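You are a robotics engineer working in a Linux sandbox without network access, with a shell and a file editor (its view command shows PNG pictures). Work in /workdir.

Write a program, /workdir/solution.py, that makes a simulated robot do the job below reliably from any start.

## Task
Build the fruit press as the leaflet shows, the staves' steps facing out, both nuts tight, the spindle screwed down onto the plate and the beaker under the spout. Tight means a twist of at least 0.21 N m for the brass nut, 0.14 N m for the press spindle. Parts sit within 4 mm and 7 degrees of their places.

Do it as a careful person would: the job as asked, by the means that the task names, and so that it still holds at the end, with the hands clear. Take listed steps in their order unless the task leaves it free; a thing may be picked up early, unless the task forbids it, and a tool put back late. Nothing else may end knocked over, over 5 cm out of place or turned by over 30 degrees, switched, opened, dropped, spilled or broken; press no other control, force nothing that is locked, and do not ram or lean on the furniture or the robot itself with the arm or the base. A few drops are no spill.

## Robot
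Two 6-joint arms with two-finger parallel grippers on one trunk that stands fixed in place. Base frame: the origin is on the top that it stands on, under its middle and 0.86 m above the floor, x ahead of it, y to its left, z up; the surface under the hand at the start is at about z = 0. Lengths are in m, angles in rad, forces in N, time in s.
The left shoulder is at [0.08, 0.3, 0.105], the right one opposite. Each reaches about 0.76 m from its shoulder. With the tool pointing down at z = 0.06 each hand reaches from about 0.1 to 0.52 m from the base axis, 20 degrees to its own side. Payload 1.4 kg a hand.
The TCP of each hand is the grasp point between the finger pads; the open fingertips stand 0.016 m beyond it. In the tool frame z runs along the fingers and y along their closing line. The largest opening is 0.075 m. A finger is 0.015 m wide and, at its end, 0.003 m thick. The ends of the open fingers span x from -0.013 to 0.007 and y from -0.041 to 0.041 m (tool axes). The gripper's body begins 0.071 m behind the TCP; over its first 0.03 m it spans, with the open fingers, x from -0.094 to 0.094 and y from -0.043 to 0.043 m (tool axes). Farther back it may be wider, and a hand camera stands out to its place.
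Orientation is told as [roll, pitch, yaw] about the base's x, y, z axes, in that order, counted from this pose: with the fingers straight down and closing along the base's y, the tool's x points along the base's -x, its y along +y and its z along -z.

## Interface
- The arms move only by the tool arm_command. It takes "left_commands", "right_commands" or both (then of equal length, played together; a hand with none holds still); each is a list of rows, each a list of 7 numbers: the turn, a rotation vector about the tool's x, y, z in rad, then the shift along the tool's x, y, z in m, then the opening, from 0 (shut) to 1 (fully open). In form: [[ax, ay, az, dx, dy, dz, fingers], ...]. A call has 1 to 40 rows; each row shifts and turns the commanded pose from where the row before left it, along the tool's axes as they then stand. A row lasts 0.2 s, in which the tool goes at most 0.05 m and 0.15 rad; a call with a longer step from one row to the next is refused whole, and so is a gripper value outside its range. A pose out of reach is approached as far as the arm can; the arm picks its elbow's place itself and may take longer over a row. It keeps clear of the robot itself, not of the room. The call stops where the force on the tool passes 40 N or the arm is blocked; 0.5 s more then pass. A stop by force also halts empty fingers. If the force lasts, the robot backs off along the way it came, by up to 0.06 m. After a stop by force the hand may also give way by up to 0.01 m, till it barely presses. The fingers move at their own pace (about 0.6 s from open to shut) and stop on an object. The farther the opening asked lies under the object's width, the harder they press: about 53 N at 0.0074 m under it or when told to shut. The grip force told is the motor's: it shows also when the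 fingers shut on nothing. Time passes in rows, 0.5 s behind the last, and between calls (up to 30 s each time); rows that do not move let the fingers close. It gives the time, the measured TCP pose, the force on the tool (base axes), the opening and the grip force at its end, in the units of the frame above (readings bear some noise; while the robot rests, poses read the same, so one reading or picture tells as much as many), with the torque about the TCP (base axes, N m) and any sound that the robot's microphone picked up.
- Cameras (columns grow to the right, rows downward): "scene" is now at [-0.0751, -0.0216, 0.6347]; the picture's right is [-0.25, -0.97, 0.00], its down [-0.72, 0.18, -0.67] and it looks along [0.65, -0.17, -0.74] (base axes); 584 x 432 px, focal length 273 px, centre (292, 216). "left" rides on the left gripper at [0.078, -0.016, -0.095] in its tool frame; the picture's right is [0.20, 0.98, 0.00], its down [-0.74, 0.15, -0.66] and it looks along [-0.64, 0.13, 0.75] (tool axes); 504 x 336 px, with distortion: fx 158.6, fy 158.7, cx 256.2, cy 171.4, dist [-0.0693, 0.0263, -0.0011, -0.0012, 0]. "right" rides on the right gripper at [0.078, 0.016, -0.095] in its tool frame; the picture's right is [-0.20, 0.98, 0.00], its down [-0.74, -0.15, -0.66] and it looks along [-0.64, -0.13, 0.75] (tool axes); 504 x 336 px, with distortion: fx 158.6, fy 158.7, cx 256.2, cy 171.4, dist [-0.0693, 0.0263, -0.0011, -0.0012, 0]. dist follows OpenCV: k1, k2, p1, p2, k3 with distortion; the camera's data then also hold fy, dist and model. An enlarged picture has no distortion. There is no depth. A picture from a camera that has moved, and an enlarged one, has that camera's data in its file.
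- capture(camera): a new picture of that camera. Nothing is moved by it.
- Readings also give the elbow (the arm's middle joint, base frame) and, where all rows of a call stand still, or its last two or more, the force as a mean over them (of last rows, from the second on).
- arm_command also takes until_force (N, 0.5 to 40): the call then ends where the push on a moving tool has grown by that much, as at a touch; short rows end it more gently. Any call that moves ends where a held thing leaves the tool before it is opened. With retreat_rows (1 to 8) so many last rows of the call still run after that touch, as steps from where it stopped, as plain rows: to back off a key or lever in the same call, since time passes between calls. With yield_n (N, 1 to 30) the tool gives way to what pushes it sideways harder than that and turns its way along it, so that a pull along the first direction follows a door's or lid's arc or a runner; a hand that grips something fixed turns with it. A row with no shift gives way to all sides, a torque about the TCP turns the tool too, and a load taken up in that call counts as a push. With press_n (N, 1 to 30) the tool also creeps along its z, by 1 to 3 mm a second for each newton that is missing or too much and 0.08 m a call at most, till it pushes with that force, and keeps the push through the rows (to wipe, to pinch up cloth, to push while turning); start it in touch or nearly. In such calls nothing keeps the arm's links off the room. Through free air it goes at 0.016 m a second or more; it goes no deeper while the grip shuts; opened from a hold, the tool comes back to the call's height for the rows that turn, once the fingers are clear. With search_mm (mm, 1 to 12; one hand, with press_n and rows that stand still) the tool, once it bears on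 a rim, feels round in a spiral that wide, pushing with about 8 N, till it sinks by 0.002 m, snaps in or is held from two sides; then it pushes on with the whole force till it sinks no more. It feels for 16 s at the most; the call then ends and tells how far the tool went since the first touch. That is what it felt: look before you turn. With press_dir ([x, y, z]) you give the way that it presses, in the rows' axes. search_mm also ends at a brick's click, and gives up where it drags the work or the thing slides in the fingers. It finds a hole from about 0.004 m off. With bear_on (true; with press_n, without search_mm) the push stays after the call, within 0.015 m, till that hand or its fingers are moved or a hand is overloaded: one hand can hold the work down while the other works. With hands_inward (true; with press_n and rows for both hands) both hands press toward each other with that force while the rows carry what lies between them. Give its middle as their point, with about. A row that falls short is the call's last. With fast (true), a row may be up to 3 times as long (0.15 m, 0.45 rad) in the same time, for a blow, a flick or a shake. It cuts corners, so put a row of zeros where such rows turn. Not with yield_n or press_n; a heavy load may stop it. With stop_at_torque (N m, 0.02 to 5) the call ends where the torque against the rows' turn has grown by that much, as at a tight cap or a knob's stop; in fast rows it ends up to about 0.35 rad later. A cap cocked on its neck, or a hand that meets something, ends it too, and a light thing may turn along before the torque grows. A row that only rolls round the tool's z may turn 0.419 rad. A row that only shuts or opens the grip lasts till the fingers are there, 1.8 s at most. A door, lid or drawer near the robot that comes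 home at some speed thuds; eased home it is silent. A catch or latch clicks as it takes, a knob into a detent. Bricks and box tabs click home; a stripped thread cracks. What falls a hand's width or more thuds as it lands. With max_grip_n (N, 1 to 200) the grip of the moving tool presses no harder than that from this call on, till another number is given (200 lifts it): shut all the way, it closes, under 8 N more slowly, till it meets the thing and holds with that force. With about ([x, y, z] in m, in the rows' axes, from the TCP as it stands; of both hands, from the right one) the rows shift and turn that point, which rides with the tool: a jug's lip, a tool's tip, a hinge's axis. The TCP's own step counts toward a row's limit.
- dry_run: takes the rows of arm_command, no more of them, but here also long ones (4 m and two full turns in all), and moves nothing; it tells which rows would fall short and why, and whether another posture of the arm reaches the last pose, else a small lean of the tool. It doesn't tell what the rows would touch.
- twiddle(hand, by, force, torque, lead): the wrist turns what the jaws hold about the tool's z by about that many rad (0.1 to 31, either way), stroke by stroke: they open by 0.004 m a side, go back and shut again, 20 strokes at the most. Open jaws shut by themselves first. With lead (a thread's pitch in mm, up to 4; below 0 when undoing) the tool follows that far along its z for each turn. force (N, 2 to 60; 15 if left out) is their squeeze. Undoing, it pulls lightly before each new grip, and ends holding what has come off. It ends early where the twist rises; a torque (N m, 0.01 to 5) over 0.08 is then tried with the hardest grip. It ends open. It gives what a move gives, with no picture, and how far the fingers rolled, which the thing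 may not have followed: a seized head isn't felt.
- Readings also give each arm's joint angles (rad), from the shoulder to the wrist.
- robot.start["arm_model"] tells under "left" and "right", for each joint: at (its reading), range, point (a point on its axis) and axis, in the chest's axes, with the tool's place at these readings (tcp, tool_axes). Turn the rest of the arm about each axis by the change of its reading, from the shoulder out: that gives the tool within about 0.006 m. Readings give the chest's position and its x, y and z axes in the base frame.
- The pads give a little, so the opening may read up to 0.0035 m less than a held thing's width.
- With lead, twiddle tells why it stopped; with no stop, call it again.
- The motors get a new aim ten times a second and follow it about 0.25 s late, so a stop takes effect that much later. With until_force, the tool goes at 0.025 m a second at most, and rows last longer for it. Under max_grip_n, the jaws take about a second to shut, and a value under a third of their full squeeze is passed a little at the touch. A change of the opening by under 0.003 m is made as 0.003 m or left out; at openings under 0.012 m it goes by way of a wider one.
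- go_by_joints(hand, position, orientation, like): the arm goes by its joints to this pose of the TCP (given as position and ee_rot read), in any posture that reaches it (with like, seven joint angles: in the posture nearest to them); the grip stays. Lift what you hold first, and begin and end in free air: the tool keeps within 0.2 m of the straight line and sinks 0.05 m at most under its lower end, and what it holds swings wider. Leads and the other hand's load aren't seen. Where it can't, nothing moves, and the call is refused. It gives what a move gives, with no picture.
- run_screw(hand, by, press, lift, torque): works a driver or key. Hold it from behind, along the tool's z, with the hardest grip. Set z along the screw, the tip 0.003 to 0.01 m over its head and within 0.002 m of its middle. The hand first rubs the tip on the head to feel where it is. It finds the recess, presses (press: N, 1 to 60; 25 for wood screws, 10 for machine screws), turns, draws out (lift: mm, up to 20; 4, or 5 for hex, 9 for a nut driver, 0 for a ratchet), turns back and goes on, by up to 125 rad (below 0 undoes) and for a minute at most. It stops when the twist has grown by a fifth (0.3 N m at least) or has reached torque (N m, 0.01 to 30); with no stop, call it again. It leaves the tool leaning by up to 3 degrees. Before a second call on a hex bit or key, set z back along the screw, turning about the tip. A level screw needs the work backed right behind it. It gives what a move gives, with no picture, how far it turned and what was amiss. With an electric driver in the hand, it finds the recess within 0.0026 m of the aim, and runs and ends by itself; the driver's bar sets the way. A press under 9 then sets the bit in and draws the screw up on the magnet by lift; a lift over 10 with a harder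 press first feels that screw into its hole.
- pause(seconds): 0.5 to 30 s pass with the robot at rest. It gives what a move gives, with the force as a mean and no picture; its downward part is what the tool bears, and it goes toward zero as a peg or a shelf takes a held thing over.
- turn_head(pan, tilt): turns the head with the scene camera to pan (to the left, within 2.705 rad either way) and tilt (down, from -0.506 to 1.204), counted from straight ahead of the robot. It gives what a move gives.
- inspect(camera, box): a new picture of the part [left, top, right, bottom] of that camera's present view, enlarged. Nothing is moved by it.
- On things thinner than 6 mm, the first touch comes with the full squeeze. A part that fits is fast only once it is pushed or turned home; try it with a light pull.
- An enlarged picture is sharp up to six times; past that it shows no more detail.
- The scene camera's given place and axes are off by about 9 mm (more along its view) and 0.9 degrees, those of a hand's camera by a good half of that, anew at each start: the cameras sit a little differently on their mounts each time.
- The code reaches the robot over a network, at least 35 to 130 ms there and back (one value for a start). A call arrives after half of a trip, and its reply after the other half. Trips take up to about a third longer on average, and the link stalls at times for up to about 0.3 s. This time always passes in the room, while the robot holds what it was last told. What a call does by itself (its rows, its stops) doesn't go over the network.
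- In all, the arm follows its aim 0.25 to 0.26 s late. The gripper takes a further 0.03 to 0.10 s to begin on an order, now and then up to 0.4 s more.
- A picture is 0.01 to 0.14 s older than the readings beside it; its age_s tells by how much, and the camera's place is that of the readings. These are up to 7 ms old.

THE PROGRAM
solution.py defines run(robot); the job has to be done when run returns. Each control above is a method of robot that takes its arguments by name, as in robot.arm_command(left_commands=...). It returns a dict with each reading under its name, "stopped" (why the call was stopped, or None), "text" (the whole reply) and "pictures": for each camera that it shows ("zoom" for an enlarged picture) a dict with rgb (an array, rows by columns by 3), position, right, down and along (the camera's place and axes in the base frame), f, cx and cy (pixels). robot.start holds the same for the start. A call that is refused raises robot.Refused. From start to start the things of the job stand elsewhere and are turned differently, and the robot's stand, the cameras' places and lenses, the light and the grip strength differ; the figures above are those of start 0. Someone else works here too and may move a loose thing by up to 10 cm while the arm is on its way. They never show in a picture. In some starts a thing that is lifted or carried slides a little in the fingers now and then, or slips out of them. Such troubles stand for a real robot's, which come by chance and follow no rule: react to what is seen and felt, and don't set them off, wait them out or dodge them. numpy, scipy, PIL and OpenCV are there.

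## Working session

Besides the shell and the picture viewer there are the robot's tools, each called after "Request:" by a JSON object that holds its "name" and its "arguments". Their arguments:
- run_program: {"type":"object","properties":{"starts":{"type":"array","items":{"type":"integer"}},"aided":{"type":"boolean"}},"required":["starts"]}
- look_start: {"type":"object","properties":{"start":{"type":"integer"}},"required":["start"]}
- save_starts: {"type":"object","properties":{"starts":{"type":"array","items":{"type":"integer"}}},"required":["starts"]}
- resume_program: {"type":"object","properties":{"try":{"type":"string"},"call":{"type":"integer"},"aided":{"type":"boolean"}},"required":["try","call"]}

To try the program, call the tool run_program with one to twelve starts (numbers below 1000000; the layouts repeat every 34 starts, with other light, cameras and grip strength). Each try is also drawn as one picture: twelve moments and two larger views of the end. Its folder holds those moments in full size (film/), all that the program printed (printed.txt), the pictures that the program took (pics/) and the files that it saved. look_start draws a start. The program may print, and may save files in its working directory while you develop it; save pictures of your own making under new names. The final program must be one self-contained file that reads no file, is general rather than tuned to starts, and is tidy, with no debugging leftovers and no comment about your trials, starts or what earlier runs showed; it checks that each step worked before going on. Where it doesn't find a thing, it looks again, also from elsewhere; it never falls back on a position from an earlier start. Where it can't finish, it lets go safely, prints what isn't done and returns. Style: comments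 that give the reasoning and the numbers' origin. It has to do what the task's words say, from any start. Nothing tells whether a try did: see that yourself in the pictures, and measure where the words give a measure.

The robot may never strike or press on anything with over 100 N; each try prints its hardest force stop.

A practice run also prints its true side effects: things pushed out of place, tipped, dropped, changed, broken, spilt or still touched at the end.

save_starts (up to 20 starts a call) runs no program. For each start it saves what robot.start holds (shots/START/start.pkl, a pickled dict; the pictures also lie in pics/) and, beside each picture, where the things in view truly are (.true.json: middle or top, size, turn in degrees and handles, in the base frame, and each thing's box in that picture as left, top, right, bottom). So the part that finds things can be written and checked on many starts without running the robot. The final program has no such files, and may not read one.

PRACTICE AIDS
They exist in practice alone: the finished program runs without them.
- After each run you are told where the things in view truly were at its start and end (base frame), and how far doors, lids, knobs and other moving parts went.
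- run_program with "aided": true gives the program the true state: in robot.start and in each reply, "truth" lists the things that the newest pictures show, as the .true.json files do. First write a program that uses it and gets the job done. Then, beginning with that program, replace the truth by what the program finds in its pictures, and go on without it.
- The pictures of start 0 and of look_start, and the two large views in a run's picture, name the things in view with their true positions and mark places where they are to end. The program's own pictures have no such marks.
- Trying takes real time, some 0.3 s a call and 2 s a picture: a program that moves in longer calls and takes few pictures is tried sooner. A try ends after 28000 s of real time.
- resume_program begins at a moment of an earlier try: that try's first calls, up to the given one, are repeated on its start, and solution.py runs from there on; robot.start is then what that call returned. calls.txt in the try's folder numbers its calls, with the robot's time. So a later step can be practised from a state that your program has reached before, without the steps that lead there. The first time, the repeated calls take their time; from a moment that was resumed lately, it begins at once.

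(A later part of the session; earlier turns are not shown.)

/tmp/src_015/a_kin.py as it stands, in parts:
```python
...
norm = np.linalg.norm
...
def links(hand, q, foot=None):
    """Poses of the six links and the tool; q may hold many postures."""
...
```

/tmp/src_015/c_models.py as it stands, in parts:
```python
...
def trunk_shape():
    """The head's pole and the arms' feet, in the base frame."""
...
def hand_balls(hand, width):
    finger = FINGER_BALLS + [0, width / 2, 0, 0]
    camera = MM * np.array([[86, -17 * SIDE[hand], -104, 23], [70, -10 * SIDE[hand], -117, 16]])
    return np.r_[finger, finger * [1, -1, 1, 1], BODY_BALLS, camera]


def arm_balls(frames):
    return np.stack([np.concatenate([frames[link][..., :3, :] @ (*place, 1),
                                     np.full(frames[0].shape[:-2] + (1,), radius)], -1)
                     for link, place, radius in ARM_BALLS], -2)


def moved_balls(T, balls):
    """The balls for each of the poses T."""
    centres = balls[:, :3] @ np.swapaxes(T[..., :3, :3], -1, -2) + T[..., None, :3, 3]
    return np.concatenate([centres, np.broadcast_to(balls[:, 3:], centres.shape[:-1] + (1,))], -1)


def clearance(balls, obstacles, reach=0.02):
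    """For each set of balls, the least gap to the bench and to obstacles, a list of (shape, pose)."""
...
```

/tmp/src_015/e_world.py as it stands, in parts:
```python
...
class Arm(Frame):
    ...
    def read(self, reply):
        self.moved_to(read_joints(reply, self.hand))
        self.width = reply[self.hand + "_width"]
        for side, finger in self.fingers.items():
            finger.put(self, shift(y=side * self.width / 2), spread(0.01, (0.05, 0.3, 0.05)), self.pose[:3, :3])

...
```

```bash
cd /workdir && sed -n '/^# -.*arm/,$p' src/a_kin.py | head -120; sed -n '/def trunk_shape/,$p' src/c_models.py
```

```text
# ---------------------------------------------------------------- the arms' geometry

# Link lengths and joint ranges are those of robot.start["arm_model"], without its idle third joint.
SIDE = {"left": 1, "right": -1}
UPPER_ARM, FOREARM, WRIST = 0.264, (-0.06, 0.0, 0.245), 0.0742
TOOL = np.array([0.044, 0.0, 0.166])
JOINT_LOW = np.array([-2.583, -1.536, 0.035, -1.536, 0.035, -2.059])
JOINT_HIGH = np.array([3.019, 2.059, 3.054, 1.536, 3.107, 2.059])
FINGERS_DOWN = np.diag([-1.0, 1.0, -1.0, 1.0])
# Link, rough mass in kg and its place. Only the shape of the sag matters: its size is measured.
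LINK_MASSES = [(1, 1.47, (0, 0, 0.13)), (2, 0.98, (-0.054, 0, 0.12)), (3, 0.47, (0, 0, 0.055)),
               (4, 0.4, (0, 0, 0.03)), (5, 0.6, (0, 0, 0.085))]


def shoulder(hand):
    return np.array([0.06, 0.3 * SIDE[hand], 0.105])


def links(hand, q, foot=None):
    """Poses of the six links and the tool; q may hold many postures."""
    s, q = SIDE[hand], np.moveaxis(np.asarray(q), -1, 0)
    steps = [(shift(*shoulder(hand)) if foot is None else foot) @ rot_z(-s * q[0]), shift(0.02) @ rot_y(q[1]),
             shift(z=UPPER_ARM) @ rot_y(q[2]), shift(*FOREARM) @ rot_y(q[3]),
             shift(z=WRIST) @ rot_x(s * (np.pi / 2 - q[4])), rot_z(-s * q[5]), shift(*TOOL)]
    return list(itertools.accumulate(steps, np.matmul))


def forward(hand, q):
    return links(hand, q)[-1]


def inverse(hand, T):
    """The elbow-up posture for each tool pose, NaN where the arm is too short."""
    s, R = SIDE[hand], T[..., :3, :3]
    x, y, z = np.moveaxis(T[..., :3, 3] - R @ TOOL - shoulder(hand), -1, 0)
    heading = np.arctan2(y, x)
    M = rot_z(-heading)[..., :3, :3] @ R
    pitch = (np.arctan2(M[..., 0, 2], M[..., 2, 2]) + 1) % (2 * np.pi) - 1
    r, z = np.hypot(x, y) - 0.02 - WRIST * np.sin(pitch), z - WRIST * np.cos(pitch)
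    a, b = UPPER_ARM, norm(FOREARM)
    cosine = (r * r + z * z - a * a - b * b) / (2 * a * b)
    bend = np.arccos(np.where(abs(cosine) < 1, cosine, np.nan))
    lift = np.arctan2(r, z) - np.arctan2(b * np.sin(bend), a + b * np.cos(bend))
    elbow = bend + np.arctan2(-FOREARM[0], FOREARM[2])
    return np.stack([-s * heading, lift, elbow, pitch - lift - elbow,
                     np.pi / 2 + s * np.arcsin(np.clip(M[..., 1, 2], -1, 1)),
                     -s * np.arctan2(M[..., 1, 0], M[..., 1, 1])], -1)


def joint_room(q):
    """How far the tightest joint is from its end; negative where out of reach."""
    return np.nan_to_num(np.minimum(q - JOINT_LOW, JOINT_HIGH - q).min(-1), nan=-1.0)


def joint_axes(hand, frames):
    s = SIDE[hand]
    return np.array([k * F[..., :3, i] for F, i, k in zip(frames, (2, 1, 1, 1, 0, 2), (-s, 1, 1, 1, -s, -s))])


def arm_jacobian(hand, frames):
    """The tool's nudge for a turn of each joint."""
    axes = joint_axes(hand, frames)
    return np.c_[axes, np.cross(axes, frames[6][:3, 3] - np.array([F[:3, 3] for F in frames[:6]]))].T


def gravity_torques(hand, q, load=0.0):
    frames = links(hand, q)
    axes, origins = joint_axes(hand, frames), np.array([F[..., :3, 3] for F in frames[:6]])
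    torques = np.zeros(axes.shape[:-1])
    for link, mass, place in LINK_MASSES + [(5, load, TOOL)]:
        arm = frames[link][..., :3, :] @ (*place, 1) - origins
        torques[:link + 1] += 9.81 * mass * (axes[..., 1] * arm[..., 0] - axes[..., 0] * arm[..., 1])[:link + 1]
    return np.moveaxis(torques, 0, -1)


def read_pose(reply, hand):
    rotation = Rotation.from_euler("xyz", reply[hand + "_ee_rot"]).as_matrix()
    return pose(rotation, reply[hand + "_position"]) @ FINGERS_DOWN


def read_joints(reply, hand):
    """The joint readings, refined by the tool's position, which is told with finer steps."""
    q = np.delete(np.array(reply[hand + "_joint angles"], float), 2)
    frames = links(hand, q)
    J = arm_jacobian(hand, frames)[3:]
    miss = np.array(reply[hand + "_position"]) - frames[6][:3, 3]
    return q + J.T @ np.linalg.solve(J @ J.T + 0.01 * np.eye(3), miss)


def trunk_shape():
    """The head's pole and the arms' feet, in the base frame."""
    s = Shape()
    s.tube(45, 0, 130, seen=False)
    s.hull([(x + dx, y, z) for x, z in ((0, 0), (-80, 640)) for dx in (-25, 25) for y in (-25, 25)])
    s.box(-130, -30, -90, 90, 580, 690, seen=False)
    for k in (1, -1):
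        s.box(22, 98, k * 198, k * 402, 0, 32, seen=False)
        s.tube(50, 0, 130, at=(60, k * 300), seen=False)
    return s


# A finger's sections in the tool's axes: z, x of its flared and of its straight edge,
# and y of its inner and outer face beyond half the opening.
FINGER = np.array([(16, -6.5, 5.5, 0, 2.8), (0, -19.5, 5.5, 0, 5.5), (-10, -28, 5.5, 0.3, 7.3), (-35, -55, 6, 1.5, 17.6),
                   (-45, -75, 6.5, 2, 21.5), (-52, -95, 7, 2.5, 24), (-71, -95, 8, 3, 24)])
# The place between the pads where things are held, 6 mm from the fingertips.
PINCH = shift(z=10 * MM)


def finger_shape(side):
    s = Shape(1.0)
    for a, b in zip(FINGER, FINGER[1:]):
        s.hull([(x, side * y, z) for z, x0, x1, y0, y1 in (a, b) for x in (x0, x1) for y in (y0, y1)])
    for a, b in (((5.6, 3.1, 15), (5.5, 6.95, -8)), ((5.5, 8.85, -13), (5.5, 15.65, -30)),
                 ((5.6, 0.5, 16.35), (5.6, 1.8, 16.35)), ((-8.2, 0, 14), (-23.3, 0, -5))):
        s.line(np.multiply(a, (1, side, 1)), np.multiply(b, (1, side, 1)))
    return s


def palm_shape(mount):
    """What the hand hides, with a few mm to spare: its body, its camera and the camera's bracket."""
    s = Shape()
    s.box(-95, 9, -52, 52, -88, -62, seen=False)
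    s.hull(apply(mount, np.array(list(itertools.product((-14, 14), (-14, 14), (-27, -1)))) * MM) / MM)
    s.hull([(x, share * mount[1, 3] / MM + y, z + depth) for x, share, z in ((-20, 0, -125), (85, 1.1, -110))
            for y in (-7, 7) for depth in (-7, 7)])
    return s


def finger_balls():
    """Balls (x, y, z, radius) that cover the finger on the +y side; roomier away from its tip."""
    balls = []
    for z in (16, 13, 10, 7, 4, 0, -4, -8, -13, -18, -24, -30, -37, -45, -53, -62, -70):
        x0, x1, y0, y1 = (np.interp(-z, -FINGER[:, 0], column) for column in FINGER.T[1:])
        xs = np.linspace(x0, x1, int((x1 - x0) / np.interp(-z, (-16, 70), (3, 12))) + 2)
        room = np.interp(-z, (-10, 60), (0, 4))
        balls += [(x, y1, z, room) for x in xs] + [(x, y0, z, room) for x in (*xs[:-1:2], x1)]
    return np.array(balls) * MM


FINGER_BALLS = finger_balls()
BODY_BALLS = MM * np.array([(x, y, -79, 13) for x in range(-87, 4, 15) for y in (-33, -16, 0, 16, 33)]
                           + [(-81, 0, -100, 20)] + [(-44, 0, z, 36) for z in (-110, -135, -160, -185)]
                           + [(x, 0, -120, 12) for x in range(0, 70, 14)])
# Link, place and radius of the balls that cover the rest of the arm.
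ARM_BALLS = ([(1, (0, 0, z), 0.06) for z in (0.13, 0.2, 0.264)]
             + [(2, (-0.06, 0, z), 0.045) for z in (0.03, 0.08, 0.13, 0.18)]
             + [(3, (0, 0, 0), 0.055), (3, (-0.04, 0, 0.035), 0.045), (3, (-0.035, 0, WRIST), 0.042),
                (3, (-0.075, 0, WRIST), 0.043)])


def hand_balls(hand, width):
    finger = FINGER_BALLS + [0, width / 2, 0, 0]
    camera = MM * np.array([[86, -17 * SIDE[hand], -104, 23], [70, -10 * SIDE[hand], -117, 16]])
    return np.r_[finger, finger * [1, -1, 1, 1], BODY_BALLS, camera]


def arm_balls(frames):
    return np.stack([np.concatenate([frames[link][..., :3, :] @ (*place, 1),
                                     np.full(frames[0].shape[:-2] + (1,), radius)], -1)
                     for link, place, radius in ARM_BALLS], -2)


def moved_balls(T, balls):
    """The balls for each of the poses T."""
    centres = balls[:, :3] @ np.swapaxes(T[..., :3, :3], -1, -2) + T[..., None, :3, 3]
    return np.concatenate([centres, np.broadcast_to(balls[:, 3:], centres.shape[:-1] + (1,))], -1)


def clearance(balls, obstacles, reach=0.02):
    """For each set of balls, the least gap to the bench and to obstacles, a list of (shape, pose)."""
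    flat = balls.reshape(-1, 4)
    gaps = np.minimum(flat[:, 2] - flat[:, 3], reach)
    low, high = (flat[:, :3] - flat[:, 3:] - reach).T.copy(), (flat[:, :3] + flat[:, 3:] + reach).T.copy()
    for shape, T in obstacles:
        corners = apply(T, shape.corners())
        a, b = corners.min(0), corners.max(0)
        near = np.flatnonzero((low[2] < b[2]) & (low[0] < b[0]) & (high[0] > a[0]) & (low[1] < b[1]) & (high[1] > a[1]))
        if len(near):
            gaps[near] = np.minimum(gaps[near], shape.distance(apply(inv(T), flat[near, :3]), flat[near, 3], reach))
    return gaps.reshape(balls.shape[:-1]).min(-1)
```

```bash
cd /workdir && grep "PLAN plate\|TROUBLE" runs/015_start3/log.txt | cut -c1-150; grep "PLAN plate\|TROUBLE" runs/015_start18/log.txt | cut -c1-150;  grep "PLAN nut\|TROUBLE\|SEARCH nut" runs/015_start19/log.txt | cut -c1-150 | head -12; ls runs/015_start3/film | head -20
```

```text
1113 1199/2128/124 PLAN plate 12 right score 0.08 spot [ 316.  -262.2   12. ] w 22 tilt 10 [ 0.  0. 28.]
1114 1206/2133/124 TROUBLE the right arm was stopped: stopped in row 18 (right hand): the arm was blocked (arm near the robot's body); the commanded p
1122 1216/2145/127 PLAN plate 12 right score 0.02 spot [ 299.4 -273.3   12. ] w 22 tilt 10 [ 0.  0. 28.]
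1137 1234/2158/127 TROUBLE the fingers missed the plate
1151 1252/2177/131 PLAN plate 12 right score 0.00 spot [ 329.8 -251.9   12. ] w 22 tilt 10 [ 0.  0. 28.]
1155 1262/2185/131 TROUBLE the right arm was stopped: stopped in row 2 (right hand): the arm was blocked (arm near the robot's body); the commanded po
1163 1274/2197/134 PLAN plate 12 right score 0.16 spot [ 315.2 -256.5   12. ] w 22 tilt 10 [-0.  0. 28.]
1179 1289/2212/134 TROUBLE the fingers missed the plate
1214 1320/2252/145 PLAN plate 12 right score 0.01 spot [ 314.5 -263.9   12. ] w 22 tilt 10 [-0.  0. 28.]
1215 1326/2256/145 TROUBLE the right arm was stopped: stopped in row 15 (right hand): the arm was blocked (arm near the robot's body); the commanded p
1224 1334/2268/148 PLAN plate 12 right score 0.00 spot [ 308.  -272.4   12. ] w 22 tilt 10 [-0.  0. 28.]
1240 1350/2280/148 TROUBLE the fingers missed the plate
748 794/1291/78 PLAN plate 12 right score 0.35 home w 22 tilt 25 [ 0. -0. 28.]
749 798/1294/78 TROUBLE the right arm was stopped: stopped in row 17 (right hand): the arm was blocked (arm near the robot's body); the commanded pose
750 798/1295/79 PLAN plate 12 right score 0.26 home w 22 tilt 30 [ 0.  0. 28.]
765 810/1305/79 TROUBLE the fingers missed the plate
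773 824/1320/82 PLAN plate 12 right score 0.58 spot [ 354.7 -292.1   12. ] w 22 tilt 10 [-0.  0. 28.]
788 840/1333/82 TROUBLE the fingers missed the plate
797 850/1346/86 PLAN plate 12 right score 0.60 spot [ 363.8 -288.5   12. ] w 22 tilt 15 [ 0.  0. 28.]
812 867/1360/86 TROUBLE the fingers missed the plate
820 877/1371/89 PLAN plate 12 right score 0.56 spot [ 344.5 -276.4   12. ] w 22 tilt 10 [ 0.  0. 28.]
834 892/1384/89 TROUBLE the right arm was stopped: stopped in row 1 (right hand): the force on the tool passed its limit at 40 N (the readings are fro
837 894/1390/92 PLAN plate 12 right score 0.58 spot [ 365.  -229.9   12. ] w 22 tilt 15 [ 0. -0. 28.]
850 906/1406/95 PLAN plate 12 right score 0.95 spot [ 350.  -232.1   12. ] w 23 tilt 15 [ 0.  -0.5 27.6]
864 920/1426/96 PLAN plate 12 right score 0.96 home w 22 tilt 35 [ 0.  0. 28.]
878 931/1439/97 PLAN plate 12 right score 0.97 home w 23 tilt 35 [-0.6  0.2 27.4]
1086 1298/2124/112 TROUBLE the right arm was stopped: stopped in row 14 (right hand): the torque grew by the amount asked; the commanded pose is now t
1318 1651/2846/121 TROUBLE the left arm was stopped: stopped in row 12 (left hand): the torque grew by the amount asked; the commanded pose is now the
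1568 2038/3549/133 TROUBLE the right arm was stopped: stopped in row 12 (right hand): the torque grew by the amount asked; the commanded pose is now t
88 116/191/25 SEARCH nut 15 0.64 [ 212.3 -350.2    0.1] lean 3
88 116/199/29 SEARCH nut 15 0.43 [ 246.2 -285.2    8.3] lean 26
97 150/224/31 SEARCH nut 2 0.55 [ 212.2 -350.5   -0.6] lean 3
102 158/231/32 SEARCH nut 2 0.38 [ 247.  -286.6    6. ] lean 24
852 833/1287/91 PLAN nut 16 right score 0.69 home w 28 tilt 45 [ 0.  0. 12.]
863 846/1300/92 PLAN nut 16 right score 0.91 home w 29 tilt 44 [ 0.1 -0.1 12.8]
972 1103/1811/98 TROUBLE the right arm was stopped: stopped in row 11 (right hand): the torque grew by the amount asked; the commanded pose is now the
1010 1132/1893/101 PLAN nut 17 right score 0.56 spot [282.9 -82.8  18. ] w 28 tilt 15 [-0.  0. 12.]
1017 1142/1901/101 TROUBLE the fingers missed the nut
1025 1153/1911/102 SEARCH nut 2 0.68 [ 250.9 -284.9   14. ] lean 91
1027 1158/1924/111 TROUBLE no grip takes the nut to its place
1032 1172/1933/112 SEARCH nut 2 0.67 [ 251.2 -285.7   14.3] lean 92
00_0s.png
01_32s.png
02_91s.png
03_159s.png
04_229s.png
05_323s.png
06_494s.png
07_677s.png
08_836s.png
09_981s.png
10_1211s.png
11_1355s.png
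```

```bash
cd /workdir && grep -h "out of reach" runs/015_start*/log.txt | sed 's/.*\(\(left\|right\) hand out of reach\)/\1/' | cut -c1-260 | sed 's/[0-9.]\+/N/g' | sort | uniq -c | sort -rn | head; cat > /tmp/t.py <<'EOF'
exec(open('/workdir/tools/off.py').read())
np.set_printoptions(precision=2)
tr=trunk_shape()
for d in sorted(glob.glob('/workdir/runs/01[2-5]_start*')):
    try: S={int(l.split()[0]):np.array(l.split(),float) for l in open(d+'/sends.txt')}
    except Exception: continue
    last=None
    for l in open(d+'/log.txt'):
        if ("robot's body" in l or 'out of reach' in l) and 'TROUBLE' not in l:
            c=int(l.split()[0]);s=S.get(c)
            if s is None: continue
            h='left' if s[1]>0 else 'right';q=s[9:15]
            if last is not None and norm(q-last)<.05: continue
            last=q;F=links(h,q);hb=moved_balls(F[6],hand_balls(h,.04));ab=arm_balls(F)
            print(d[14:],c,h[0],'B' if "robot's body" in l else '-',q,(F[6][:3,3]*1e3).round(),'cam',(hb[-2,:3]*1e3).round(),'gaps %.0f %.0f %.0f'%tuple(clearance(b,[(tr,np.eye(4))],.1)*1e3 for b in (hb[-2:],hb[-60:-2],ab[3:])))
EOF
timeout 100 python /tmp/t.py
```

```text
     76 right hand out of reach, approached as far as the arm can: row N (row N: the arm would meet the robot's body; short by N m and N rad) stops so far: N
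     13 left hand out of reach, approached as far as the arm can: row N (row N: the arm would meet the robot's body; short by N m and N rad)
      8 right hand out of reach, approached as far as the arm can: row N (row N: the arm would meet the robot's body; short by N m and N rad) stops so far: N, the hardest at N N
      7 right hand out of reach, approached as far as the arm can: row N (row N: the arm would meet the robot's body; short by N m and N rad)
      2 right hand out of reach, approached as far as the arm can: row N (row N: joint N at its end (N is at the shoulder); short by N m and N rad)
012_start10 603 r - [ 0.23  0.34  1.26  1.53  0.44 -1.55] [377. -90. 225.] cam [ 389. -221.  191.] gaps 100 100 100
012_start10 1046 r - [ 0.62  0.57  0.47  1.58  1.02 -0.64] [370.  -1. 288.] cam [ 336. -131.  308.] gaps 100 100 100
014_start0 958 r - [ 0.91  0.78  0.32  1.18  1.08 -0.57] [354. 167. 278.] cam [346.  32. 266.] gaps 100 100 100
014_start1 1321 r - [1.25 0.73 0.4  1.34 2.71 0.98] [342. 115. 306.] cam [219. 149. 261.] gaps 100 100 98
014_start14 787 r B [-0.18 -0.78  2.54  1.2   0.99 -1.31] [ 186. -266.   71.] cam [ 119. -379.  106.] gaps 25 12 95
014_start15 626 l - [0.85 0.35 1.27 1.15 2.09 0.72] [376.  29. 173.] cam [246.   7. 206.] gaps 100 100 100
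014_start15 633 l - [0.85 0.35 1.23 1.18 2.09 0.69] [374.  29. 179.] cam [243.  11. 212.] gaps 100 100 100
014_start15 635 l - [0.85 0.27 1.25 1.22 2.05 0.55] [358.  44. 205.] cam [227.  42. 239.] gaps 100 100 100
014_start15 636 l - [0.79 0.26 1.27 1.46 2.18 0.46] [344. 124. 205.] cam [217. 106. 248.] gaps 100 100 100
014_start2 1509 r - [0.55 0.13 1.53 1.53 1.45 0.69] [ 255. -123.  171.] cam [ 183. -103.  285.] gaps 100 100 100
014_start2 1768 r - [-1.7  -0.62  2.68  0.96  0.85 -1.35] [ 120. -439.   31.] cam [  -3. -384.   51.] gaps 2 31 78
014_start3 1227 l - [ 0.4   0.77  1.33  1.21  2.11 -1.2 ] [474. 254.  34.] cam [453. 274. 167.] gaps 100 39 97
014_start8 119 r - [ 0.19 -0.47  2.24  1.41  2.1   0.09] [ 175. -359.  133.] cam [  81. -303.  214.] gaps 61 64 100
015_start11 1511 l B [ 0.61 -0.75  2.63  0.6   1.63  0.15] [231. 184.  67.] cam [106. 228.  95.] gaps 12 28 100
015_start12 1873 r B [ 1.13 -0.56  2.57  1.03  1.81  1.47] [ 119. -167.   33.] cam [  21. -119.  114.] gaps 53 43 91
015_start18 749 r B [ 0.44 -0.87  2.49  1.24  1.23 -1.56] [ 176. -231.   88.] cam [ 192. -351.  150.] gaps 70 26 100
015_start18 754 r B [ 0.2  -0.85  2.53  1.3   1.09 -1.89] [ 172. -237.   76.] cam [ 201. -359.  129.] gaps 79 15 90
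015_start18 774 r B [ 0.68 -0.92  2.54  1.23  1.89  1.5 ] [ 164. -229.   76.] cam [  83. -146.  148.] gaps 80 10 94
015_start18 798 r B [ 0.86 -0.84  2.53  1.27  2.02  1.68] [ 164. -229.   73.] cam [  83. -139.  135.] gaps 80 12 93
015_start18 824 r B [ 0.98 -0.86  2.6   1.13  1.63 -1.13] [ 165. -232.   60.] cam [ 175. -333.  150.] gaps 49 10 84
015_start18 1145 r B [-1.59 -0.42  2.62  1.04  0.78 -1.76] [ 144. -432.   28.] cam [   9. -430.   39.] gaps 5 31 88
015_start19 1266 l B [ 0.25 -0.56  2.44  1.32  0.92 -1.66] [161. 207.  77.] cam [187. 337. 108.] gaps 59 28 100
015_start2 1598 r B [-1.77 -0.62  2.7   0.97  0.8  -1.39] [ 119. -438.   31.] cam [  -3. -380.   45.] gaps 2 28 73
015_start2 2215 r - [-0.69 -0.3   1.94  1.52  1.18 -1.84] [ 228. -408.  156.] cam [ 156. -506.  219.] gaps 100 100 100
015_start2 2229 r B [-0.55 -0.3   2.36  1.01  1.39 -0.38] [ 204. -373.   51.] cam [ 108. -354.  145.] gaps 3 52 100
015_start2 2303 r - [ 0.19 -0.46  1.2   1.53  0.38 -0.7 ] [ 157. -135.  433.] cam [ 129. -255.  374.] gaps 100 100 100
015_start3 1114 r B [ 0.97 -0.84  2.51  1.24  1.64 -1.31] [ 170. -233.   85.] cam [ 195. -325.  182.] gaps 78 22 100
015_start3 1126 r B [ 1.05 -0.84  2.55  1.23  1.65 -1.32] [ 164. -232.   74.] cam [ 196. -318.  174.] gaps 74 13 92
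015_start3 1164 r B [ 0.7  -0.89  2.49  1.27  1.96  1.53] [ 170. -236.   87.] cam [  90. -148.  151.] gaps 82 13 100
015_start3 1215 r B [ 0.56 -0.86  2.38  1.32  1.89  1.33] [ 172. -244.  114.] cam [  89. -159.  181.] gaps 84 33 100
015_start3 1225 r B [ 0.73 -0.86  2.49  1.27  1.95  1.51] [ 167. -233.   85.] cam [  84. -147.  150.] gaps 82 13 100
```

```bash
cd /workdir && cat tools/lg; awk '$1>=853 && $1<=884' runs/015_start15/log.txt | cut -c1-200 | sed 's/  */ /g'
```

```text
#!/bin/bash
# lg RUN START from to [width] [grep]
awk -v a=$3 -v b=$4 '$1>=a&&$1<=b' /workdir/runs/$1_start$2/log.txt | grep -v " miss " | grep -E "${6:-.}" | sed 's/ lead .* F / F /; s/ M \[[^]]*\]//; s/  */ /g; s/ [0-9]*\/[0-9]*\/[0-9]* / /; s/<_//; s/, / /g' | cut -c1-${5:-150}
853 865/1323/99 r slide<_ 1 at [ 71.2 -273.1 56.3] lead [ 0.3 0. 0.6 3.3 0.5 -5.5] F [-0.3, 0.3, 0.6] M [-0.03, 0.09, -0.02] w 39.6 0.1 
853 865/1323/99 miss [ 0.2 -0. 0.6 -0.5 1.1 -0.7]
854 865/1323/99 look r beam 0.83/299 | 0.76 0.74 0.17 [-0. -0.3 0. 0.5 0.3 0.5]
855 865/1324/99 r slide<_ 1 at [ 71.7 -273.3 50.2] lead [ 0.4 0.3 0.6 2.5 1.2 -6.3] F [0.0, 0.1, 1.2] M [-0.04, 0.05, -0.03] w 39.6 0.1 
855 865/1324/99 miss [ 0.2 0.1 0.4 -1. 1.2 -1. ]
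856 866/1325/99 r slide<_ 1 at [ 72.2 -271.8 49.5] lead [ 0.1 0.5 0.4 1.4 1.1 -6.3] F [-0.5, 1.3, 1.3] M [-0.04, 0.0, -0.03] w 39.6 0.1 
856 866/1325/99 miss [-0.2 0.3 -0.1 -1.3 -0.4 -0.9]
857 867/1326/99 r slide<_ 1 at [ 72.1 -271.7 49.4] lead [-0. 0.6 0.3 0.4 0.2 -6.6] F [-0.9, -0.7, 0.7] M [-0.03, 0.01, 0.0] w 39.6 0.1 
857 867/1326/99 miss [-0.2 0.3 -0.1 -1.3 -0.4 -0.8]
858 868/1327/99 r slide<_ 1 at [ 72.2 -271.8 49.3] lead [-0. 0.8 0.2 -0.7 -0.2 -6.8] F [0.1, -0.9, 2.0] M [-0.01, 0.03, 0.02] w 39.6 0.0 
858 868/1327/99 miss [-0.1 0.3 -0.1 -1.3 -0.4 -0.7]
859 868/1329/99 r slide<_ 1 at [ 72.3 -271.7 49.4] lead [-0.2 1. 0.2 -2. -0.6 -7.1] F [-0.1, -0.6, 1.4] M [-0.05, 0.02, 0.0] w 39.6 0.1 
859 868/1329/99 miss [-0.1 0.4 -0.1 -1.4 -0.5 -0.8]
860 869/1330/99 r slide<_ 1 at [ 72.2 -271.7 49.1] lead [-0.3 1.4 0. -3.1 -1.5 -7.3] F [0.7, 0.4, 1.7] M [-0.01, 0.0, -0.02] w 39.6 0.1 
860 869/1330/99 miss [-0.1 0.5 -0.1 -1.3 -0.5 -0.5]
861 870/1331/99 r slide<_ 1 at [ 72.2 -271.6 49.3] lead [-0.5 1.7 -0.1 -4.2 -2.5 -7.9] F [1.8, 1.0, 2.1] M [-0.04, 0.02, 0.01] w 39.6 0.1 
861 870/1331/99 miss [-0.2 0.5 -0.1 -1.3 -0.6 -0.7]
862 871/1333/99 r slide<_ 1 at [ 72.1 -271.6 49.2] lead [-0.6 1.9 -0.2 -5. -2.7 -8.1] F [1.3, 0.7, 1.0] M [-0.04, 0.0, -0.03] w 39.6 0.1 
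862 871/1333/99 miss [-0.1 0.5 -0.1 -1.2 -0.5 -0.6]
863 872/1334/99 r shut<grasp 1 {'max_grip_n': 200} at [ 72.1 -271.7 49.2] lead [-0.6 1.9 -0.2 -5. -2.6 -8.1] F [0.4, -0.7, 2.1] M [-0.05, -0.09, -0.05] w 24.1 55.1 
864 873/1336/99 r slide<_ 3 at [ 44.9 -272.7 24. ] lead [ 0.8 -4.7 -0.3 17.7 -0.3 22.8] F [-0.7, -0.3, -5.4] M [-0.04, -0.04, 0.03] w 23.9 54.8 
864 873/1336/99 miss [ 1.3 -6.4 0. 21.7 3.7 30.8]
865 874/1337/99 r slide<_ 1 at [ 45.7 -272.6 24.5] lead [ 1.1 -5.6 -0.2 20.3 1.9 24.3] F [-1.0, 0.5, -4.8] M [-0.04, -0.01, 0.02] w 23.9 55.0 
865 874/1337/99 miss [ 1.2 -6.2 0. 20.9 3.6 22.2]
866 875/1339/99 r let_go<pick 2 at [ 52.4 -272.1 57.9] lead [ 0.2 -0.4 -0.1 3.9 -0.9 0.9] F [0.7, 0.2, 0.4] M [-0.01, 0.0, 0.02] w 40.0 0.0 
867 876/1339/99 r slide<_ 1 at [ 49.2 -271.9 59.5] lead [ 0.3 -1. -0.1 7. -0.7 9.2] F [0.1, -0.4, -0.6] M [0.03, -0.04, 0.01] w 40.0 0.0 
867 876/1339/99 miss [ 0. -0.6 0. 3.1 0.2 8.3]
867 876/1339/99 TROUBLE the beam does not come up
868 876/1340/99 r slide<_ 1 at [ 50.7 -271.8 71.5] lead [ 0.2 -0.9 -0.2 5.5 -0.6 7.3] F [-1.4, 0.2, -0.3] M [0.02, -0.04, -0.01] w 40.0 0.0 
868 876/1340/99 miss [-0. 0.1 -0.1 -1.5 -0.2 -2. ]
870 876/1342/99 look s beam 0.41/204 | [ 0.7 -3.5 -0.3 11.5 1.1 2.9]
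870 876/1342/99 PLAN beam 13 right score 0.37 home w 24 tilt 45 [ 0. 0. 26.5]
871 880/1344/99 r travel<grasp 10 at [ 55.7 -271.9 78.9] lead [ 0.5 0. 0.2 3.8 -0.6 0. ] F [-0.6, 0.2, -0.5] M [0.01, 0.02, -0.04] w 40.0 0.0 
873 880/1345/100 look sr beam 0.38/601 | 0.71 0.06 0.75 [-0. -0.2 -0.2 3. -0.8 -2.8]
874 881/1346/100 r slide<_ 1 at [ 57.1 -272.8 75.4] lead [ 0.5 -0.6 -0. 7.8 -1.6 0.6] F [-2.5, 0.5, -0.7] M [0.0, 0.01, 0.0] w 40.0 0.2 
874 881/1346/100 miss [ 0.1 -0.7 -0.4 4.1 -1. 0.7]
875 882/1347/100 r slide<_ 1 at [ 64.6 -275.1 71.3] lead [ 0.4 0.1 -0.1 3.6 -1.3 -4.7] F [-0.4, 0.7, 0.5] M [-0.03, 0.02, 0.01] w 40.0 0.0 
875 882/1347/100 miss [-0. 0.3 -0.2 -3.7 0.2 -5.2]
876 882/1347/100 r slide<_ 1 at [ 62.6 -274.8 59.1] lead [ 0.4 0.3 -0.2 2.3 -1.1 -5.8] F [0.1, 0.0, 0.5] M [0.01, 0.04, -0.01] w 40.0 0.0 
876 882/1347/100 miss [-0. 0.4 -0.2 -1.7 0.2 -1.1]
877 882/1348/100 look r MISSING beam 0.42/237 | [-0. -0. -0. -0. 0. -0.]
880 882/1350/100 look slr beam 0.35/640 | 0.75 0.17 0.60 [ 0.2 0. 0. 0.2 0.3 -0.2]
881 884/1351/100 r slide<_ 1 at [ 61.3 -274.7 52.2] lead [ 0.3 0.5 -0. 2.8 -0.6 -5.3] F [0.7, -1.5, 0.8] M [-0.02, 0.01, 0.01] w 40.0 0.0 
881 884/1351/100 miss [ 0. 0.4 0.1 -0.3 0.1 -0.7]
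882 885/1352/100 r shut<grasp 1 {'max_grip_n': 200} at [ 61.3 -274.7 51.9] lead [ 0.4 0.5 -0.1 2.8 -0.8 -5. ] F [0.5, -0.3, 0.3] M [0.0, 0.02, 0.01] w 0.0 42.3 
882 885/1352/100 TROUBLE the fingers missed the beam
883 886/1353/100 r recover<persist 2 at [ 61.3 -274.7 51.9] lead [ 0.3 0.5 -0.1 2.9 -1. -5. ] F [0.0, -0.1, 0.6] M [0.03, 0.03, 0.0] w 14.9 0.1 
884 888/1354/100 r slide<_ 3 at [ 58.6 -274.1 63.8] lead [ 0.3 -1.1 -0. 5.7 -0.5 7.9] F [-1.6, -0.1, -2.1] M [0.03, -0.03, 0.01] w 14.9 0.1 
884 888/1354/100 miss [-0.1 -1.6 0. 2.6 -0.2 13. ]
```

```bash
cd /workdir && awk '$1>=1014 && $1<=1021' runs/015_start17/log.txt | cut -c1-200 | sed 's/  */ /g'; for k in 2 11 12 16 18 19 35; do echo $k; grep -A40 "PLAN beam" runs/015_start$k/log.txt | grep -m1 -A4 "shut<" | cut -c1-170 | sed 's/  */ /g' | grep -v "look"; done
```

```text
1014 1163/1798/141 l slide<_ 1 at [ 70.5 -272.3 49.5] lead [ 1. 0.3 -0.3 -0.6 0.3 -12.5] F [0.3, -1.8, 1.9] M [0.0, 0.06, -0.07] w 39.6 0.1 
1014 1163/1798/141 miss [ 0.1 0.1 -0.1 -0. 0.6 -0.7]
1015 1164/1799/141 l shut<grasp 1 {'max_grip_n': 200} at [ 70.5 -272.4 49.1] lead [ 0.9 0.3 -0.2 -0.9 0.1 -12.2] F [-0.8, -0.8, 1.7] M [0.01, -0.02, 0.02] w 22.5 52.9 
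1016 1166/1802/141 l slide<_ 4 at [ 56.7 -260.1 25. ] lead [ -3. -2.4 -0.2 7.9 -10.7 23. ] F [0.5, -0.3, -2.9] M [-0.05, -0.03, 0.0] w 22.5 52.8 
1016 1166/1802/141 miss [ -3.8 -2.9 0. 9.4 -11.6 33.5]
1017 1166/1803/141 l slide<_ 1 at [ 57.4 -260.6 25.9] lead [ -3.7 -2.8 -0.1 8.6 -12.2 26. ] F [-2.0, 2.9, -4.5] M [-0.01, -0.01, 0.02] w 22.5 52.8 
1017 1166/1803/141 miss [ -3.7 -2.7 0.1 8.9 -11. 20.4]
1018 1168/1804/141 l let_go<pick 2 at [ 59.6 -263. 54.4] lead [-1.1 -1.1 -0. 3.4 -3.6 8.3] F [-0.5, -1.5, -0.1] M [0.04, 0.05, 0.0] w 38.7 0.0 
1019 1168/1805/141 l slide<_ 2 at [ 61.5 -265.3 71.5] lead [-0.7 -0.8 0.1 2.5 -0.7 11.1] F [-1.5, 1.8, -1.0] M [-0.05, -0.04, -0.01] w 38.7 0.0 
1019 1168/1805/141 miss [ 0.4 0.3 0. -1.5 2.5 3. ]
1019 1168/1805/141 TROUBLE the beam does not come up
1021 1168/1806/142 look s MISSING nut 0.67/82 | [ 0. 0. -0. 0. 0. -0.]
2
1336 1715/2297/303 r shut<grasp 1 {'max_grip_n': 200} at [ 82.9 -275.6 28.6] lead [0.1 0.4 0.2 1.6 0.7 2. ] F [-1.1, -0.1, 1.6] M [0.0, -0.02, -0.01] w 27.9 51.2 
1337 1716/2300/303 r slide<_ 3 at [ 75.4 -260.2 30.6] lead [-0.6 -2.1 0.2 8.6 -1.1 19.1] F [-0.4, -0.3, -4.3] M [-0.04, -0.02, 0.01] w 27.9 51.6 
1337 1716/2300/303 miss [-0.6 -2.3 0. 6.5 -1.2 16.4]
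1338 1717/2301/303 r slide<_ 1 at [ 78.1 -260.2 36. ] lead [-0.9 -2.4 0.3 8.4 -1.3 19.5] F [-0.8, -0.4, -3.4] M [-0.09, -0.05, 0.0] w 27.9 50.9 
1338 1717/2301/303 miss [-0.5 -1.7 0.1 3.9 -1. 11. ]
11
909 948/1502/99 l shut<grasp 1 {'max_grip_n': 200} at [ 71.3 -272.6 49.3] lead [ 0.7 0.6 0.1 -2. -1.1 -11.3] F [-0.2, -1.4, 1.1] M [0.08, -0.06, -0.01] w 23.
910 949/1505/99 l slide<_ 4 at [ 57. -261.2 23.9] lead [ -3.4 -2.5 0.2 7. -12.1 22.7] F [-0.9, 1.5, -3.2] M [-0.05, 0.01, 0.01] w 23.9 58.7 
910 949/1505/99 miss [ -4.1 -3. 0. 8.6 -11.5 33.7]
911 950/1506/99 l slide<_ 1 at [ 57.2 -261.2 24.1] lead [ -4.2 -3.1 0.3 9.1 -13.3 26.2] F [-0.1, 0.7, -3.0] M [-0.01, 0.03, 0.01] w 23.9 57.3 
911 950/1506/99 miss [ -4.1 -2.9 0.1 8.4 -11.3 22.2]
12
1591 1903/2858/367 r shut<grasp 1 {'max_grip_n': 200} at [ 70.7 -271.8 30.5] lead [ 0.1 -0.5 -0.3 2.4 -1.3 2.4] F [0.9, -0.1, 0.4] M [0.04, 0.02, 0.01] w 27.9 58.0
1592 1904/2860/367 r slide<_ 3 at [ 64.3 -275.5 35.7] lead [ 1.1 -2.6 -0. 8.4 1.3 14.6] F [-0.4, 0.0, -4.3] M [0.0, -0.02, 0.01] w 27.9 58.4 
1592 1904/2860/367 miss [ 0.9 -2.1 0.2 6.2 2.4 11.5]
1594 1904/2862/367 PLAN beam 13 right score 0.72 home w 28 tilt 50 [-0.1 -0.2 7. ]
16
850 880/1448/90 r shut<grasp 1 {'max_grip_n': 200} at [ 69.1 -286.5 31.2] lead [ 0.4 -1. 0.2 2.1 3.9 6.3] F [-1.1, 0.8, 1.3] M [-0.16, -0.05, -0.05] w 27.6 56.8
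851 881/1449/90 r slide<_ 3 at [ 67.7 -271. 36.6] lead [ 0. -1.8 0.3 3.4 2.1 17.3] F [-1.4, -0.1, -3.9] M [-0.09, -0.06, 0.02] w 27.6 56.4 
851 881/1450/90 miss [-0.3 -0.8 0.2 1.3 -0.9 10.6]
853 881/1451/90 PLAN beam 13 right score 0.65 home w 28 tilt 50 [ 0.2 -14. 7.4]
18
909 963/1488/100 r shut<grasp 1 {'max_grip_n': 200} at [ 70.4 -287.2 32. ] lead [-0.1 0.2 -0. -0.3 -1.5 -3.7] F [0.4, 0.8, -0.2] M [0.02, -0.02, 0.02] w 27.8 58.6 
910 964/1489/100 r slide<_ 3 at [ 66.1 -272.6 33.9] lead [-0.1 -1.5 0.1 3.5 -1.7 13.3] F [-0.8, -0.8, -4.1] M [-0.07, -0.04, 0.01] w 27.8 59.0 stops so far: 2, t
910 964/1489/100 miss [ 0.1 -1.7 0.1 3.9 0.3 17. ]
911 965/1490/100 r slide<_ 1 at [ 66.8 -272.2 35.4] lead [-0.2 -2.2 0.1 4.5 -2.1 17.3] F [-1.2, 0.5, -4.9] M [-0.06, -0.03, 0.01] w 27.8 59.0 stops so far: 2, th
911 965/1490/100 miss [ 0. -1.7 0.1 3.2 -0.1 11.7]
19
806 802/1227/87 r shut<grasp 1 {'max_grip_n': 200} at [ 81.6 -267.7 49.4] lead [-0.1 0.7 0.1 -1.1 0.9 -6.9] F [0.2, -1.9, 0.6] M [0.06, -0.01, -0.01] w 22.7 50.3 
807 803/1229/87 r slide<_ 3 at [ 68.1 -268.7 30.8] lead [ 0.5 -2.8 0.4 9. 2.5 16.1] F [-1.8, -0.3, -4.6] M [0.01, -0.02, 0.04] w 22.7 50.3 
807 803/1229/87 miss [ 0.4 -3.5 0.2 10. 0.9 22.8]
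808 804/1230/87 r slide<_ 1 at [ 70.2 -269. 33.4] lead [ 0.8 -3.8 0.5 11.4 3.1 20.1] F [-0.6, 0.9, -4.1] M [0.01, 0.02, 0.0] w 22.7 50.0 
808 804/1230/87 miss [ 0.4 -3.1 0.2 8.2 1. 13.4]
35
926 1093/1577/107 r shut<grasp 1 {'max_grip_n': 200} at [ 120.8 -268.8 30.7] lead [ 0.4 0.2 -0.2 0.5 -0.6 -4.2] F [-0.7, -0.1, 2.0] M [-0.22, -0.09, -0.04] w 27.7 5
927 1094/1579/107 r slide<_ 3 at [ 110.6 -273.4 28.7] lead [ 1.4 -2.9 0.1 10.9 2.7 19. ] F [-0.4, -0.7, -3.7] M [0.03, -0.02, 0.02] w 27.7 58.0 
927 1094/1579/107 miss [ 0.9 -3.1 0.2 10.2 2.9 22.5]
928 1095/1581/107 r slide<_ 1 at [ 113.8 -272.7 35. ] lead [ 1.7 -3. 0.3 10.8 4.2 18.4] F [0.7, 1.1, -3.2] M [-0.06, -0.03, -0.01] w 27.7 58.2 
928 1095/1581/107 miss [ 0.8 -2.2 0.3 7.2 2.9 12. ]
```

```bash
cd /workdir && cat tools/os_.py; for k in 17 35 3; do grep "look s MISSING" runs/015_start$k/log.txt | cut -c1-60 | sed -n '1p;5p'; done; sed -n '/def brass/,/def thread/p' src/d_view.py; grep -n "def wood" -A16 src/d_view.py
```

```text
# os_.py RUN cols scale start:call ...   (saved overlays)
import sys,cv2,numpy as np
r,c,s=sys.argv[1],int(sys.argv[2]),float(sys.argv[3]);I=[]
for a in sys.argv[4:]:
    k,n=a.split(':');i=cv2.imread(f'/workdir/runs/{r}_start{k}/o_{int(n):04d}.jpg');i=cv2.resize(i,None,fx=s,fy=s,interpolation=cv2.INTER_AREA);cv2.putText(i,a,(2,14),0,.5,(0,255,255),2);I.append(i)
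h=max(i.shape[0] for i in I);w=max(i.shape[1] for i in I);M=np.zeros((h*((len(I)+c-1)//c),w*c,3),'u1')
for k,i in enumerate(I):M[k//c*h:k//c*h+i.shape[0],k%c*w:k%c*w+i.shape[1]]=i
cv2.imwrite('/workdir/v/a.png',M)
129 195/312/38 look s MISSING nut 0.64/79 |  [-0.  0.  0. -0
320 403/609/62 look s MISSING nut 0.63/81 |  [-0. -0.  0.  0
122 187/277/35 look s MISSING nut 0.67/89 |  [-0. -0.  0.  0
279 368/531/51 look s MISSING spindle 0.30/111 |  [-0. -0. -
154 203/308/39 look s MISSING nut 0.30/89 |  [ 0. -0.  0.  0
363 404/598/56 look s MISSING nut 0.08/81 |  [ 0. -0. -0. -0
    def brass(self, poses):
        """From 0 to 1, how clearly a patch of brass as large as a nut lies at each pose. Wood and mats
        fill most of any picture, and both lack the brass's excess of green over the mean of red and blue."""
        if "brass" not in self.maps:
            r, g, b = np.moveaxis(np.log(cv2.GaussianBlur(np.float32(self.rgb), (0, 0), 1.2) + 8), 2, 0)
            excess = 2 * g - r - b
            self.maps["brass"] = np.clip((excess - np.median(excess) - 0.1) / 0.3, 0, 1) * (r > g - 0.15)
        inner, outer = (self.round_about(self.maps["brass"], poses[:, :3] @ (0, 0, 8 * MM, 1), radius).mean(1)
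                        for radius in (8 * MM, 21 * MM))
        return np.clip(2 * inner - 3 * outer, 0, 1)

    def wood(self, poses):
        """From 0 to 1, how much of a stave at each pose is redder than blue, unlike the mats and the ring."""
        line = poses[:, None, :3, 3] + poses[:, None, :3, 2] * np.linspace(4, 58, 6)[:, None] * MM
        colours = sample(self.smooth, self.pixels(line))
        return (colours[..., 0] > 1.1 * colours[..., 2]).mean(1) ** 2

    def thread(self, poses):
91:    def wood(self, poses):
92-        """From 0 to 1, how much of a stave at each pose is redder than blue, unlike the mats and the ring."""
93-        line = poses[:, None, :3, 3] + poses[:, None, :3, 2] * np.linspace(4, 58, 6)[:, None] * MM
94-        colours = sample(self.smooth, self.pixels(line))
95-        return (colours[..., 0] > 1.1 * colours[..., 2]).mean(1) ** 2
96-
97-    def thread(self, poses):
98-        """From 0 to 1, how clearly stripes of the spindle's pitch run along its shaft at each pose, with
99-        a dark knob at their end. Two lines are read, since the pixels of a straight edge can stripe one."""
100-        if "grey" not in self.maps:
101-            self.maps["grey"] = np.log(self.rgb.mean(2, np.float32) + 15)
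102-        grey = self.maps["grey"]
103-        knob = poses[:, :3] @ np.array([(*polar(17 * MM, 45 * k), (76, 88)[k % 2] * MM, 1) for k in range(8)]).T
104-        ground = np.sort(self.round_about(grey, knob.mean(2), 36 * MM))[:, 8:9]
105-        score = ((ground - sample(grey, self.pixels(knob.swapaxes(1, 2)))) / 0.25 - 0.4).clip(0, 1).mean(1)
106-        dark = score.copy()
107-        for aside in (-1.6 * MM, 1.6 * MM):
```

```bash
cd /workdir && python tools/os_.py 015 3 0.6 17:129 35:122 35:279 3:154 3:363; for k in 2 12; do grep "TROUBLE\|SEARCH" runs/015_start$k/log.txt | awk '$1>130' | cut -c1-110 | head -40; done
```

```text
303 385/529/48 TROUBLE the fingers missed the stave
310 393/540/50 SEARCH stave 2 0.52 [397.2 -49.9  -1.2] lean 5
407 494/673/58 TROUBLE the left arm is too short
758 858/1180/83 TROUBLE the fingers missed the stave
765 869/1193/85 SEARCH stave 2 0.29 [413.8 -49.2  -4.5] lean 0
777 869/1212/96 SEARCH stave 12 0.46 [331.6 -28.6  29.6] lean 90
779 888/1224/97 SEARCH stave 1 0.55 [357.3 -46.4   8.8] lean 0
780 897/1233/99 TROUBLE no grip takes the stave to its place
785 908/1244/101 SEARCH stave 2 0.36 [326.  -37.8  29.7] lean 97
797 908/1264/113 SEARCH stave 12 0.37 [320.4 -38.6  30.7] lean 93
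799 932/1278/115 SEARCH stave 1 0.44 [316.8 -52.7  76.1] lean 64
804 936/1286/118 SEARCH stave 4 0.37 [ 238.9 -108.1    8.5] lean 2
807 941/1293/120 SEARCH stave 2 0.29 [ 238.9 -108.1    8.5] lean 2
810 948/1300/123 SEARCH stave 2 0.44 [438.7 -23.1  -7.6] lean 2
813 952/1307/125 SEARCH stave 2 0.29 [438.7 -23.1  -7.6] lean 2
819 963/1318/127 SEARCH stave 4 0.44 [323.6 -41.5  11.5] lean 8
822 975/1328/129 SEARCH stave 1 0.37 [319.  -43.4  47. ] lean 118
828 986/1338/130 SEARCH stave 4 0.63 [438.3 -29.5  -5.5] lean 3
832 995/1348/132 SEARCH stave 2 0.26 [438.3 -29.5  -5.5] lean 3
835 1002/1356/134 SEARCH stave 2 0.44 [ 354.2 -214.8    8.7] lean 0
838 1009/1363/136 SEARCH stave 2 0.46 [ 330.3 -231.5   30.6] lean 90
843 1024/1377/139 SEARCH stave 2 0.19 [ 330.3 -231.5   30.6] lean 90
846 1032/1387/141 SEARCH stave 2 0.24 [ 330.3 -231.5   30.6] lean 90
852 1042/1401/145 SEARCH stave 4 0.34 [ 330.3 -231.5   30.6] lean 90
858 1053/1413/148 SEARCH stave 4 0.44 [ 171.2 -159.2    9. ] lean 1
861 1059/1420/150 SEARCH stave 2 0.12 [ 171.2 -159.2    9. ] lean 1
867 1069/1431/152 SEARCH stave 4 0.12 [ 171.2 -159.2    9. ] lean 1
872 1073/1438/155 SEARCH stave 4 0.24 [ 171.2 -159.2    9. ] lean 1
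876 1084/1449/157 SEARCH stave 2 0.49 [ 333.7 -223.8    8.7] lean 0
879 1088/1455/159 SEARCH stave 2 0.38 [ 320.  -243.5   26. ] lean 88
882 1099/1465/161 SEARCH stave 2 0.26 [ 320.  -243.5   26. ] lean 88
888 1111/1478/164 SEARCH stave 4 0.18 [ 320.  -243.5   26. ] lean 88
892 1123/1489/167 SEARCH stave 2 0.19 [ 320.  -243.5   26. ] lean 88
895 1127/1496/169 SEARCH stave 2 0.25 [ 320.  -243.5   26. ] lean 88
897 1127/1501/171 SEARCH stave 2 0.08 [ 320.  -243.5   26. ] lean 88
903 1138/1511/174 SEARCH stave 4 0.27 [ 320.  -243.5   26. ] lean 88
906 1144/1518/176 SEARCH stave 2 0.16 [ 320.  -243.5   26. ] lean 88
911 1149/1527/179 SEARCH stave 4 0.22 [ 320.  -243.5   26. ] lean 88
916 1155/1537/183 SEARCH stave 4 0.19 [ 320.  -243.5   26. ] lean 88
921 1161/1546/186 SEARCH stave 4 0.10 [ 320.  -243.5   26. ] lean 88
245 300/466/40 TROUBLE the stave is not where it should be
250 311/479/42 SEARCH stave 2 0.48 [163.4 129.1   6.6] lean 90
907 924/1467/90 TROUBLE the stave does not go in
1079 1138/1877/104 SEARCH stave 2 0.29 [331.6 137.   81.3] lean 9
1091 1138/1897/117 SEARCH stave 12 0.49 [367.7  38.6  29.9] lean 90
1093 1158/1909/118 SEARCH stave 1 0.51 [390.   26.1   8.8] lean 1
1095 1165/1916/120 TROUBLE no grip takes the stave to its place
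1100 1174/1925/122 SEARCH stave 2 0.26 [387.6  33.    9.8] lean 0
1112 1174/1944/136 SEARCH stave 12 0.48 [396.1  40.7   8.7] lean 0
1114 1199/1960/137 SEARCH stave 1 0.54 [383.7  28.    8.8] lean 0
1115 1202/1963/139 TROUBLE no grip takes the stave to its place
1119 1214/1974/141 SEARCH stave 1 0.52 [373.7  26.4   4.4] lean 21
1133 1218/1990/150 SEARCH stave 12 0.50 [-19.7 520.8  -9. ] lean 2
1136 1234/2003/152 SEARCH stave 2 0.42 [-25.5 494.    7. ] lean 89
1139 1242/2011/154 SEARCH stave 2 0.42 [360.2  43.5  14.2] lean 19
1141 1246/2015/156 SEARCH stave 1 0.54 [371.7  34.1   9. ] lean 1
1143 1252/2022/158 TROUBLE no grip takes the stave to its place
1148 1261/2031/160 SEARCH stave 2 0.39 [340.6  47.9  62.3] lean 62
1160 1261/2049/172 SEARCH stave 12 0.42 [424.6  24.    9.1] lean 0
1162 1261/2060/173 SEARCH stave 2 0.29 [424.6  24.    9.1] lean 0
1165 1278/2065/176 SEARCH stave 2 0.54 [400.9  27.5   8.8] lean 0
1167 1278/2069/177 SEARCH stave 2 0.35 [413.3  22.6  10.3] lean 1
1169 1278/2073/180 SEARCH stave 2 0.48 [401.9  50.8  23.3] lean 90
1171 1278/2077/181 SEARCH stave 2 0.38 [414.2  22.6  10. ] lean 1
1177 1294/2087/184 SEARCH stave 4 0.23 [414.2  22.6  10. ] lean 1
1182 1299/2094/186 SEARCH stave 4 0.59 [420.3 -10.3  27.2] lean 97
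1185 1311/2104/187 SEARCH stave 1 0.51 [389.   25.1   8.3] lean 1
1190 1323/2117/190 SEARCH stave 2 0.28 [389.   25.1   8.3] lean 1
1192 1328/2122/191 SEARCH stave 1 0.36 [415.7 248.9  18.9] lean 90
1195 1332/2127/193 SEARCH stave 2 0.31 [415.7 248.9  18.9] lean 90
1200 1342/2139/196 SEARCH stave 4 0.58 [237.8  58.3  31.9] lean 90
1203 1347/2145/199 SEARCH stave 2 0.11 [237.8  58.3  31.9] lean 90
1209 1359/2157/201 SEARCH stave 4 0.33 [237.8  58.3  31.9] lean 90
1216 1364/2165/204 SEARCH stave 6 0.23 [237.8  58.3  31.9] lean 90
1219 1369/2171/206 SEARCH stave 2 0.11 [237.8  58.3  31.9] lean 90
1225 1378/2182/210 SEARCH stave 4 0.33 [237.8  58.3  31.9] lean 90
1231 1387/2193/213 SEARCH stave 4 0.27 [237.8  58.3  31.9] lean 90
1237 1396/2203/215 SEARCH stave 4 0.39 [406.2 236.    8.8] lean 0
1240 1405/2211/217 SEARCH stave 2 0.17 [406.2 236.    8.8] lean 0
1243 1409/2216/219 SEARCH stave 2 0.30 [406.2 236.    8.8] lean 0
```

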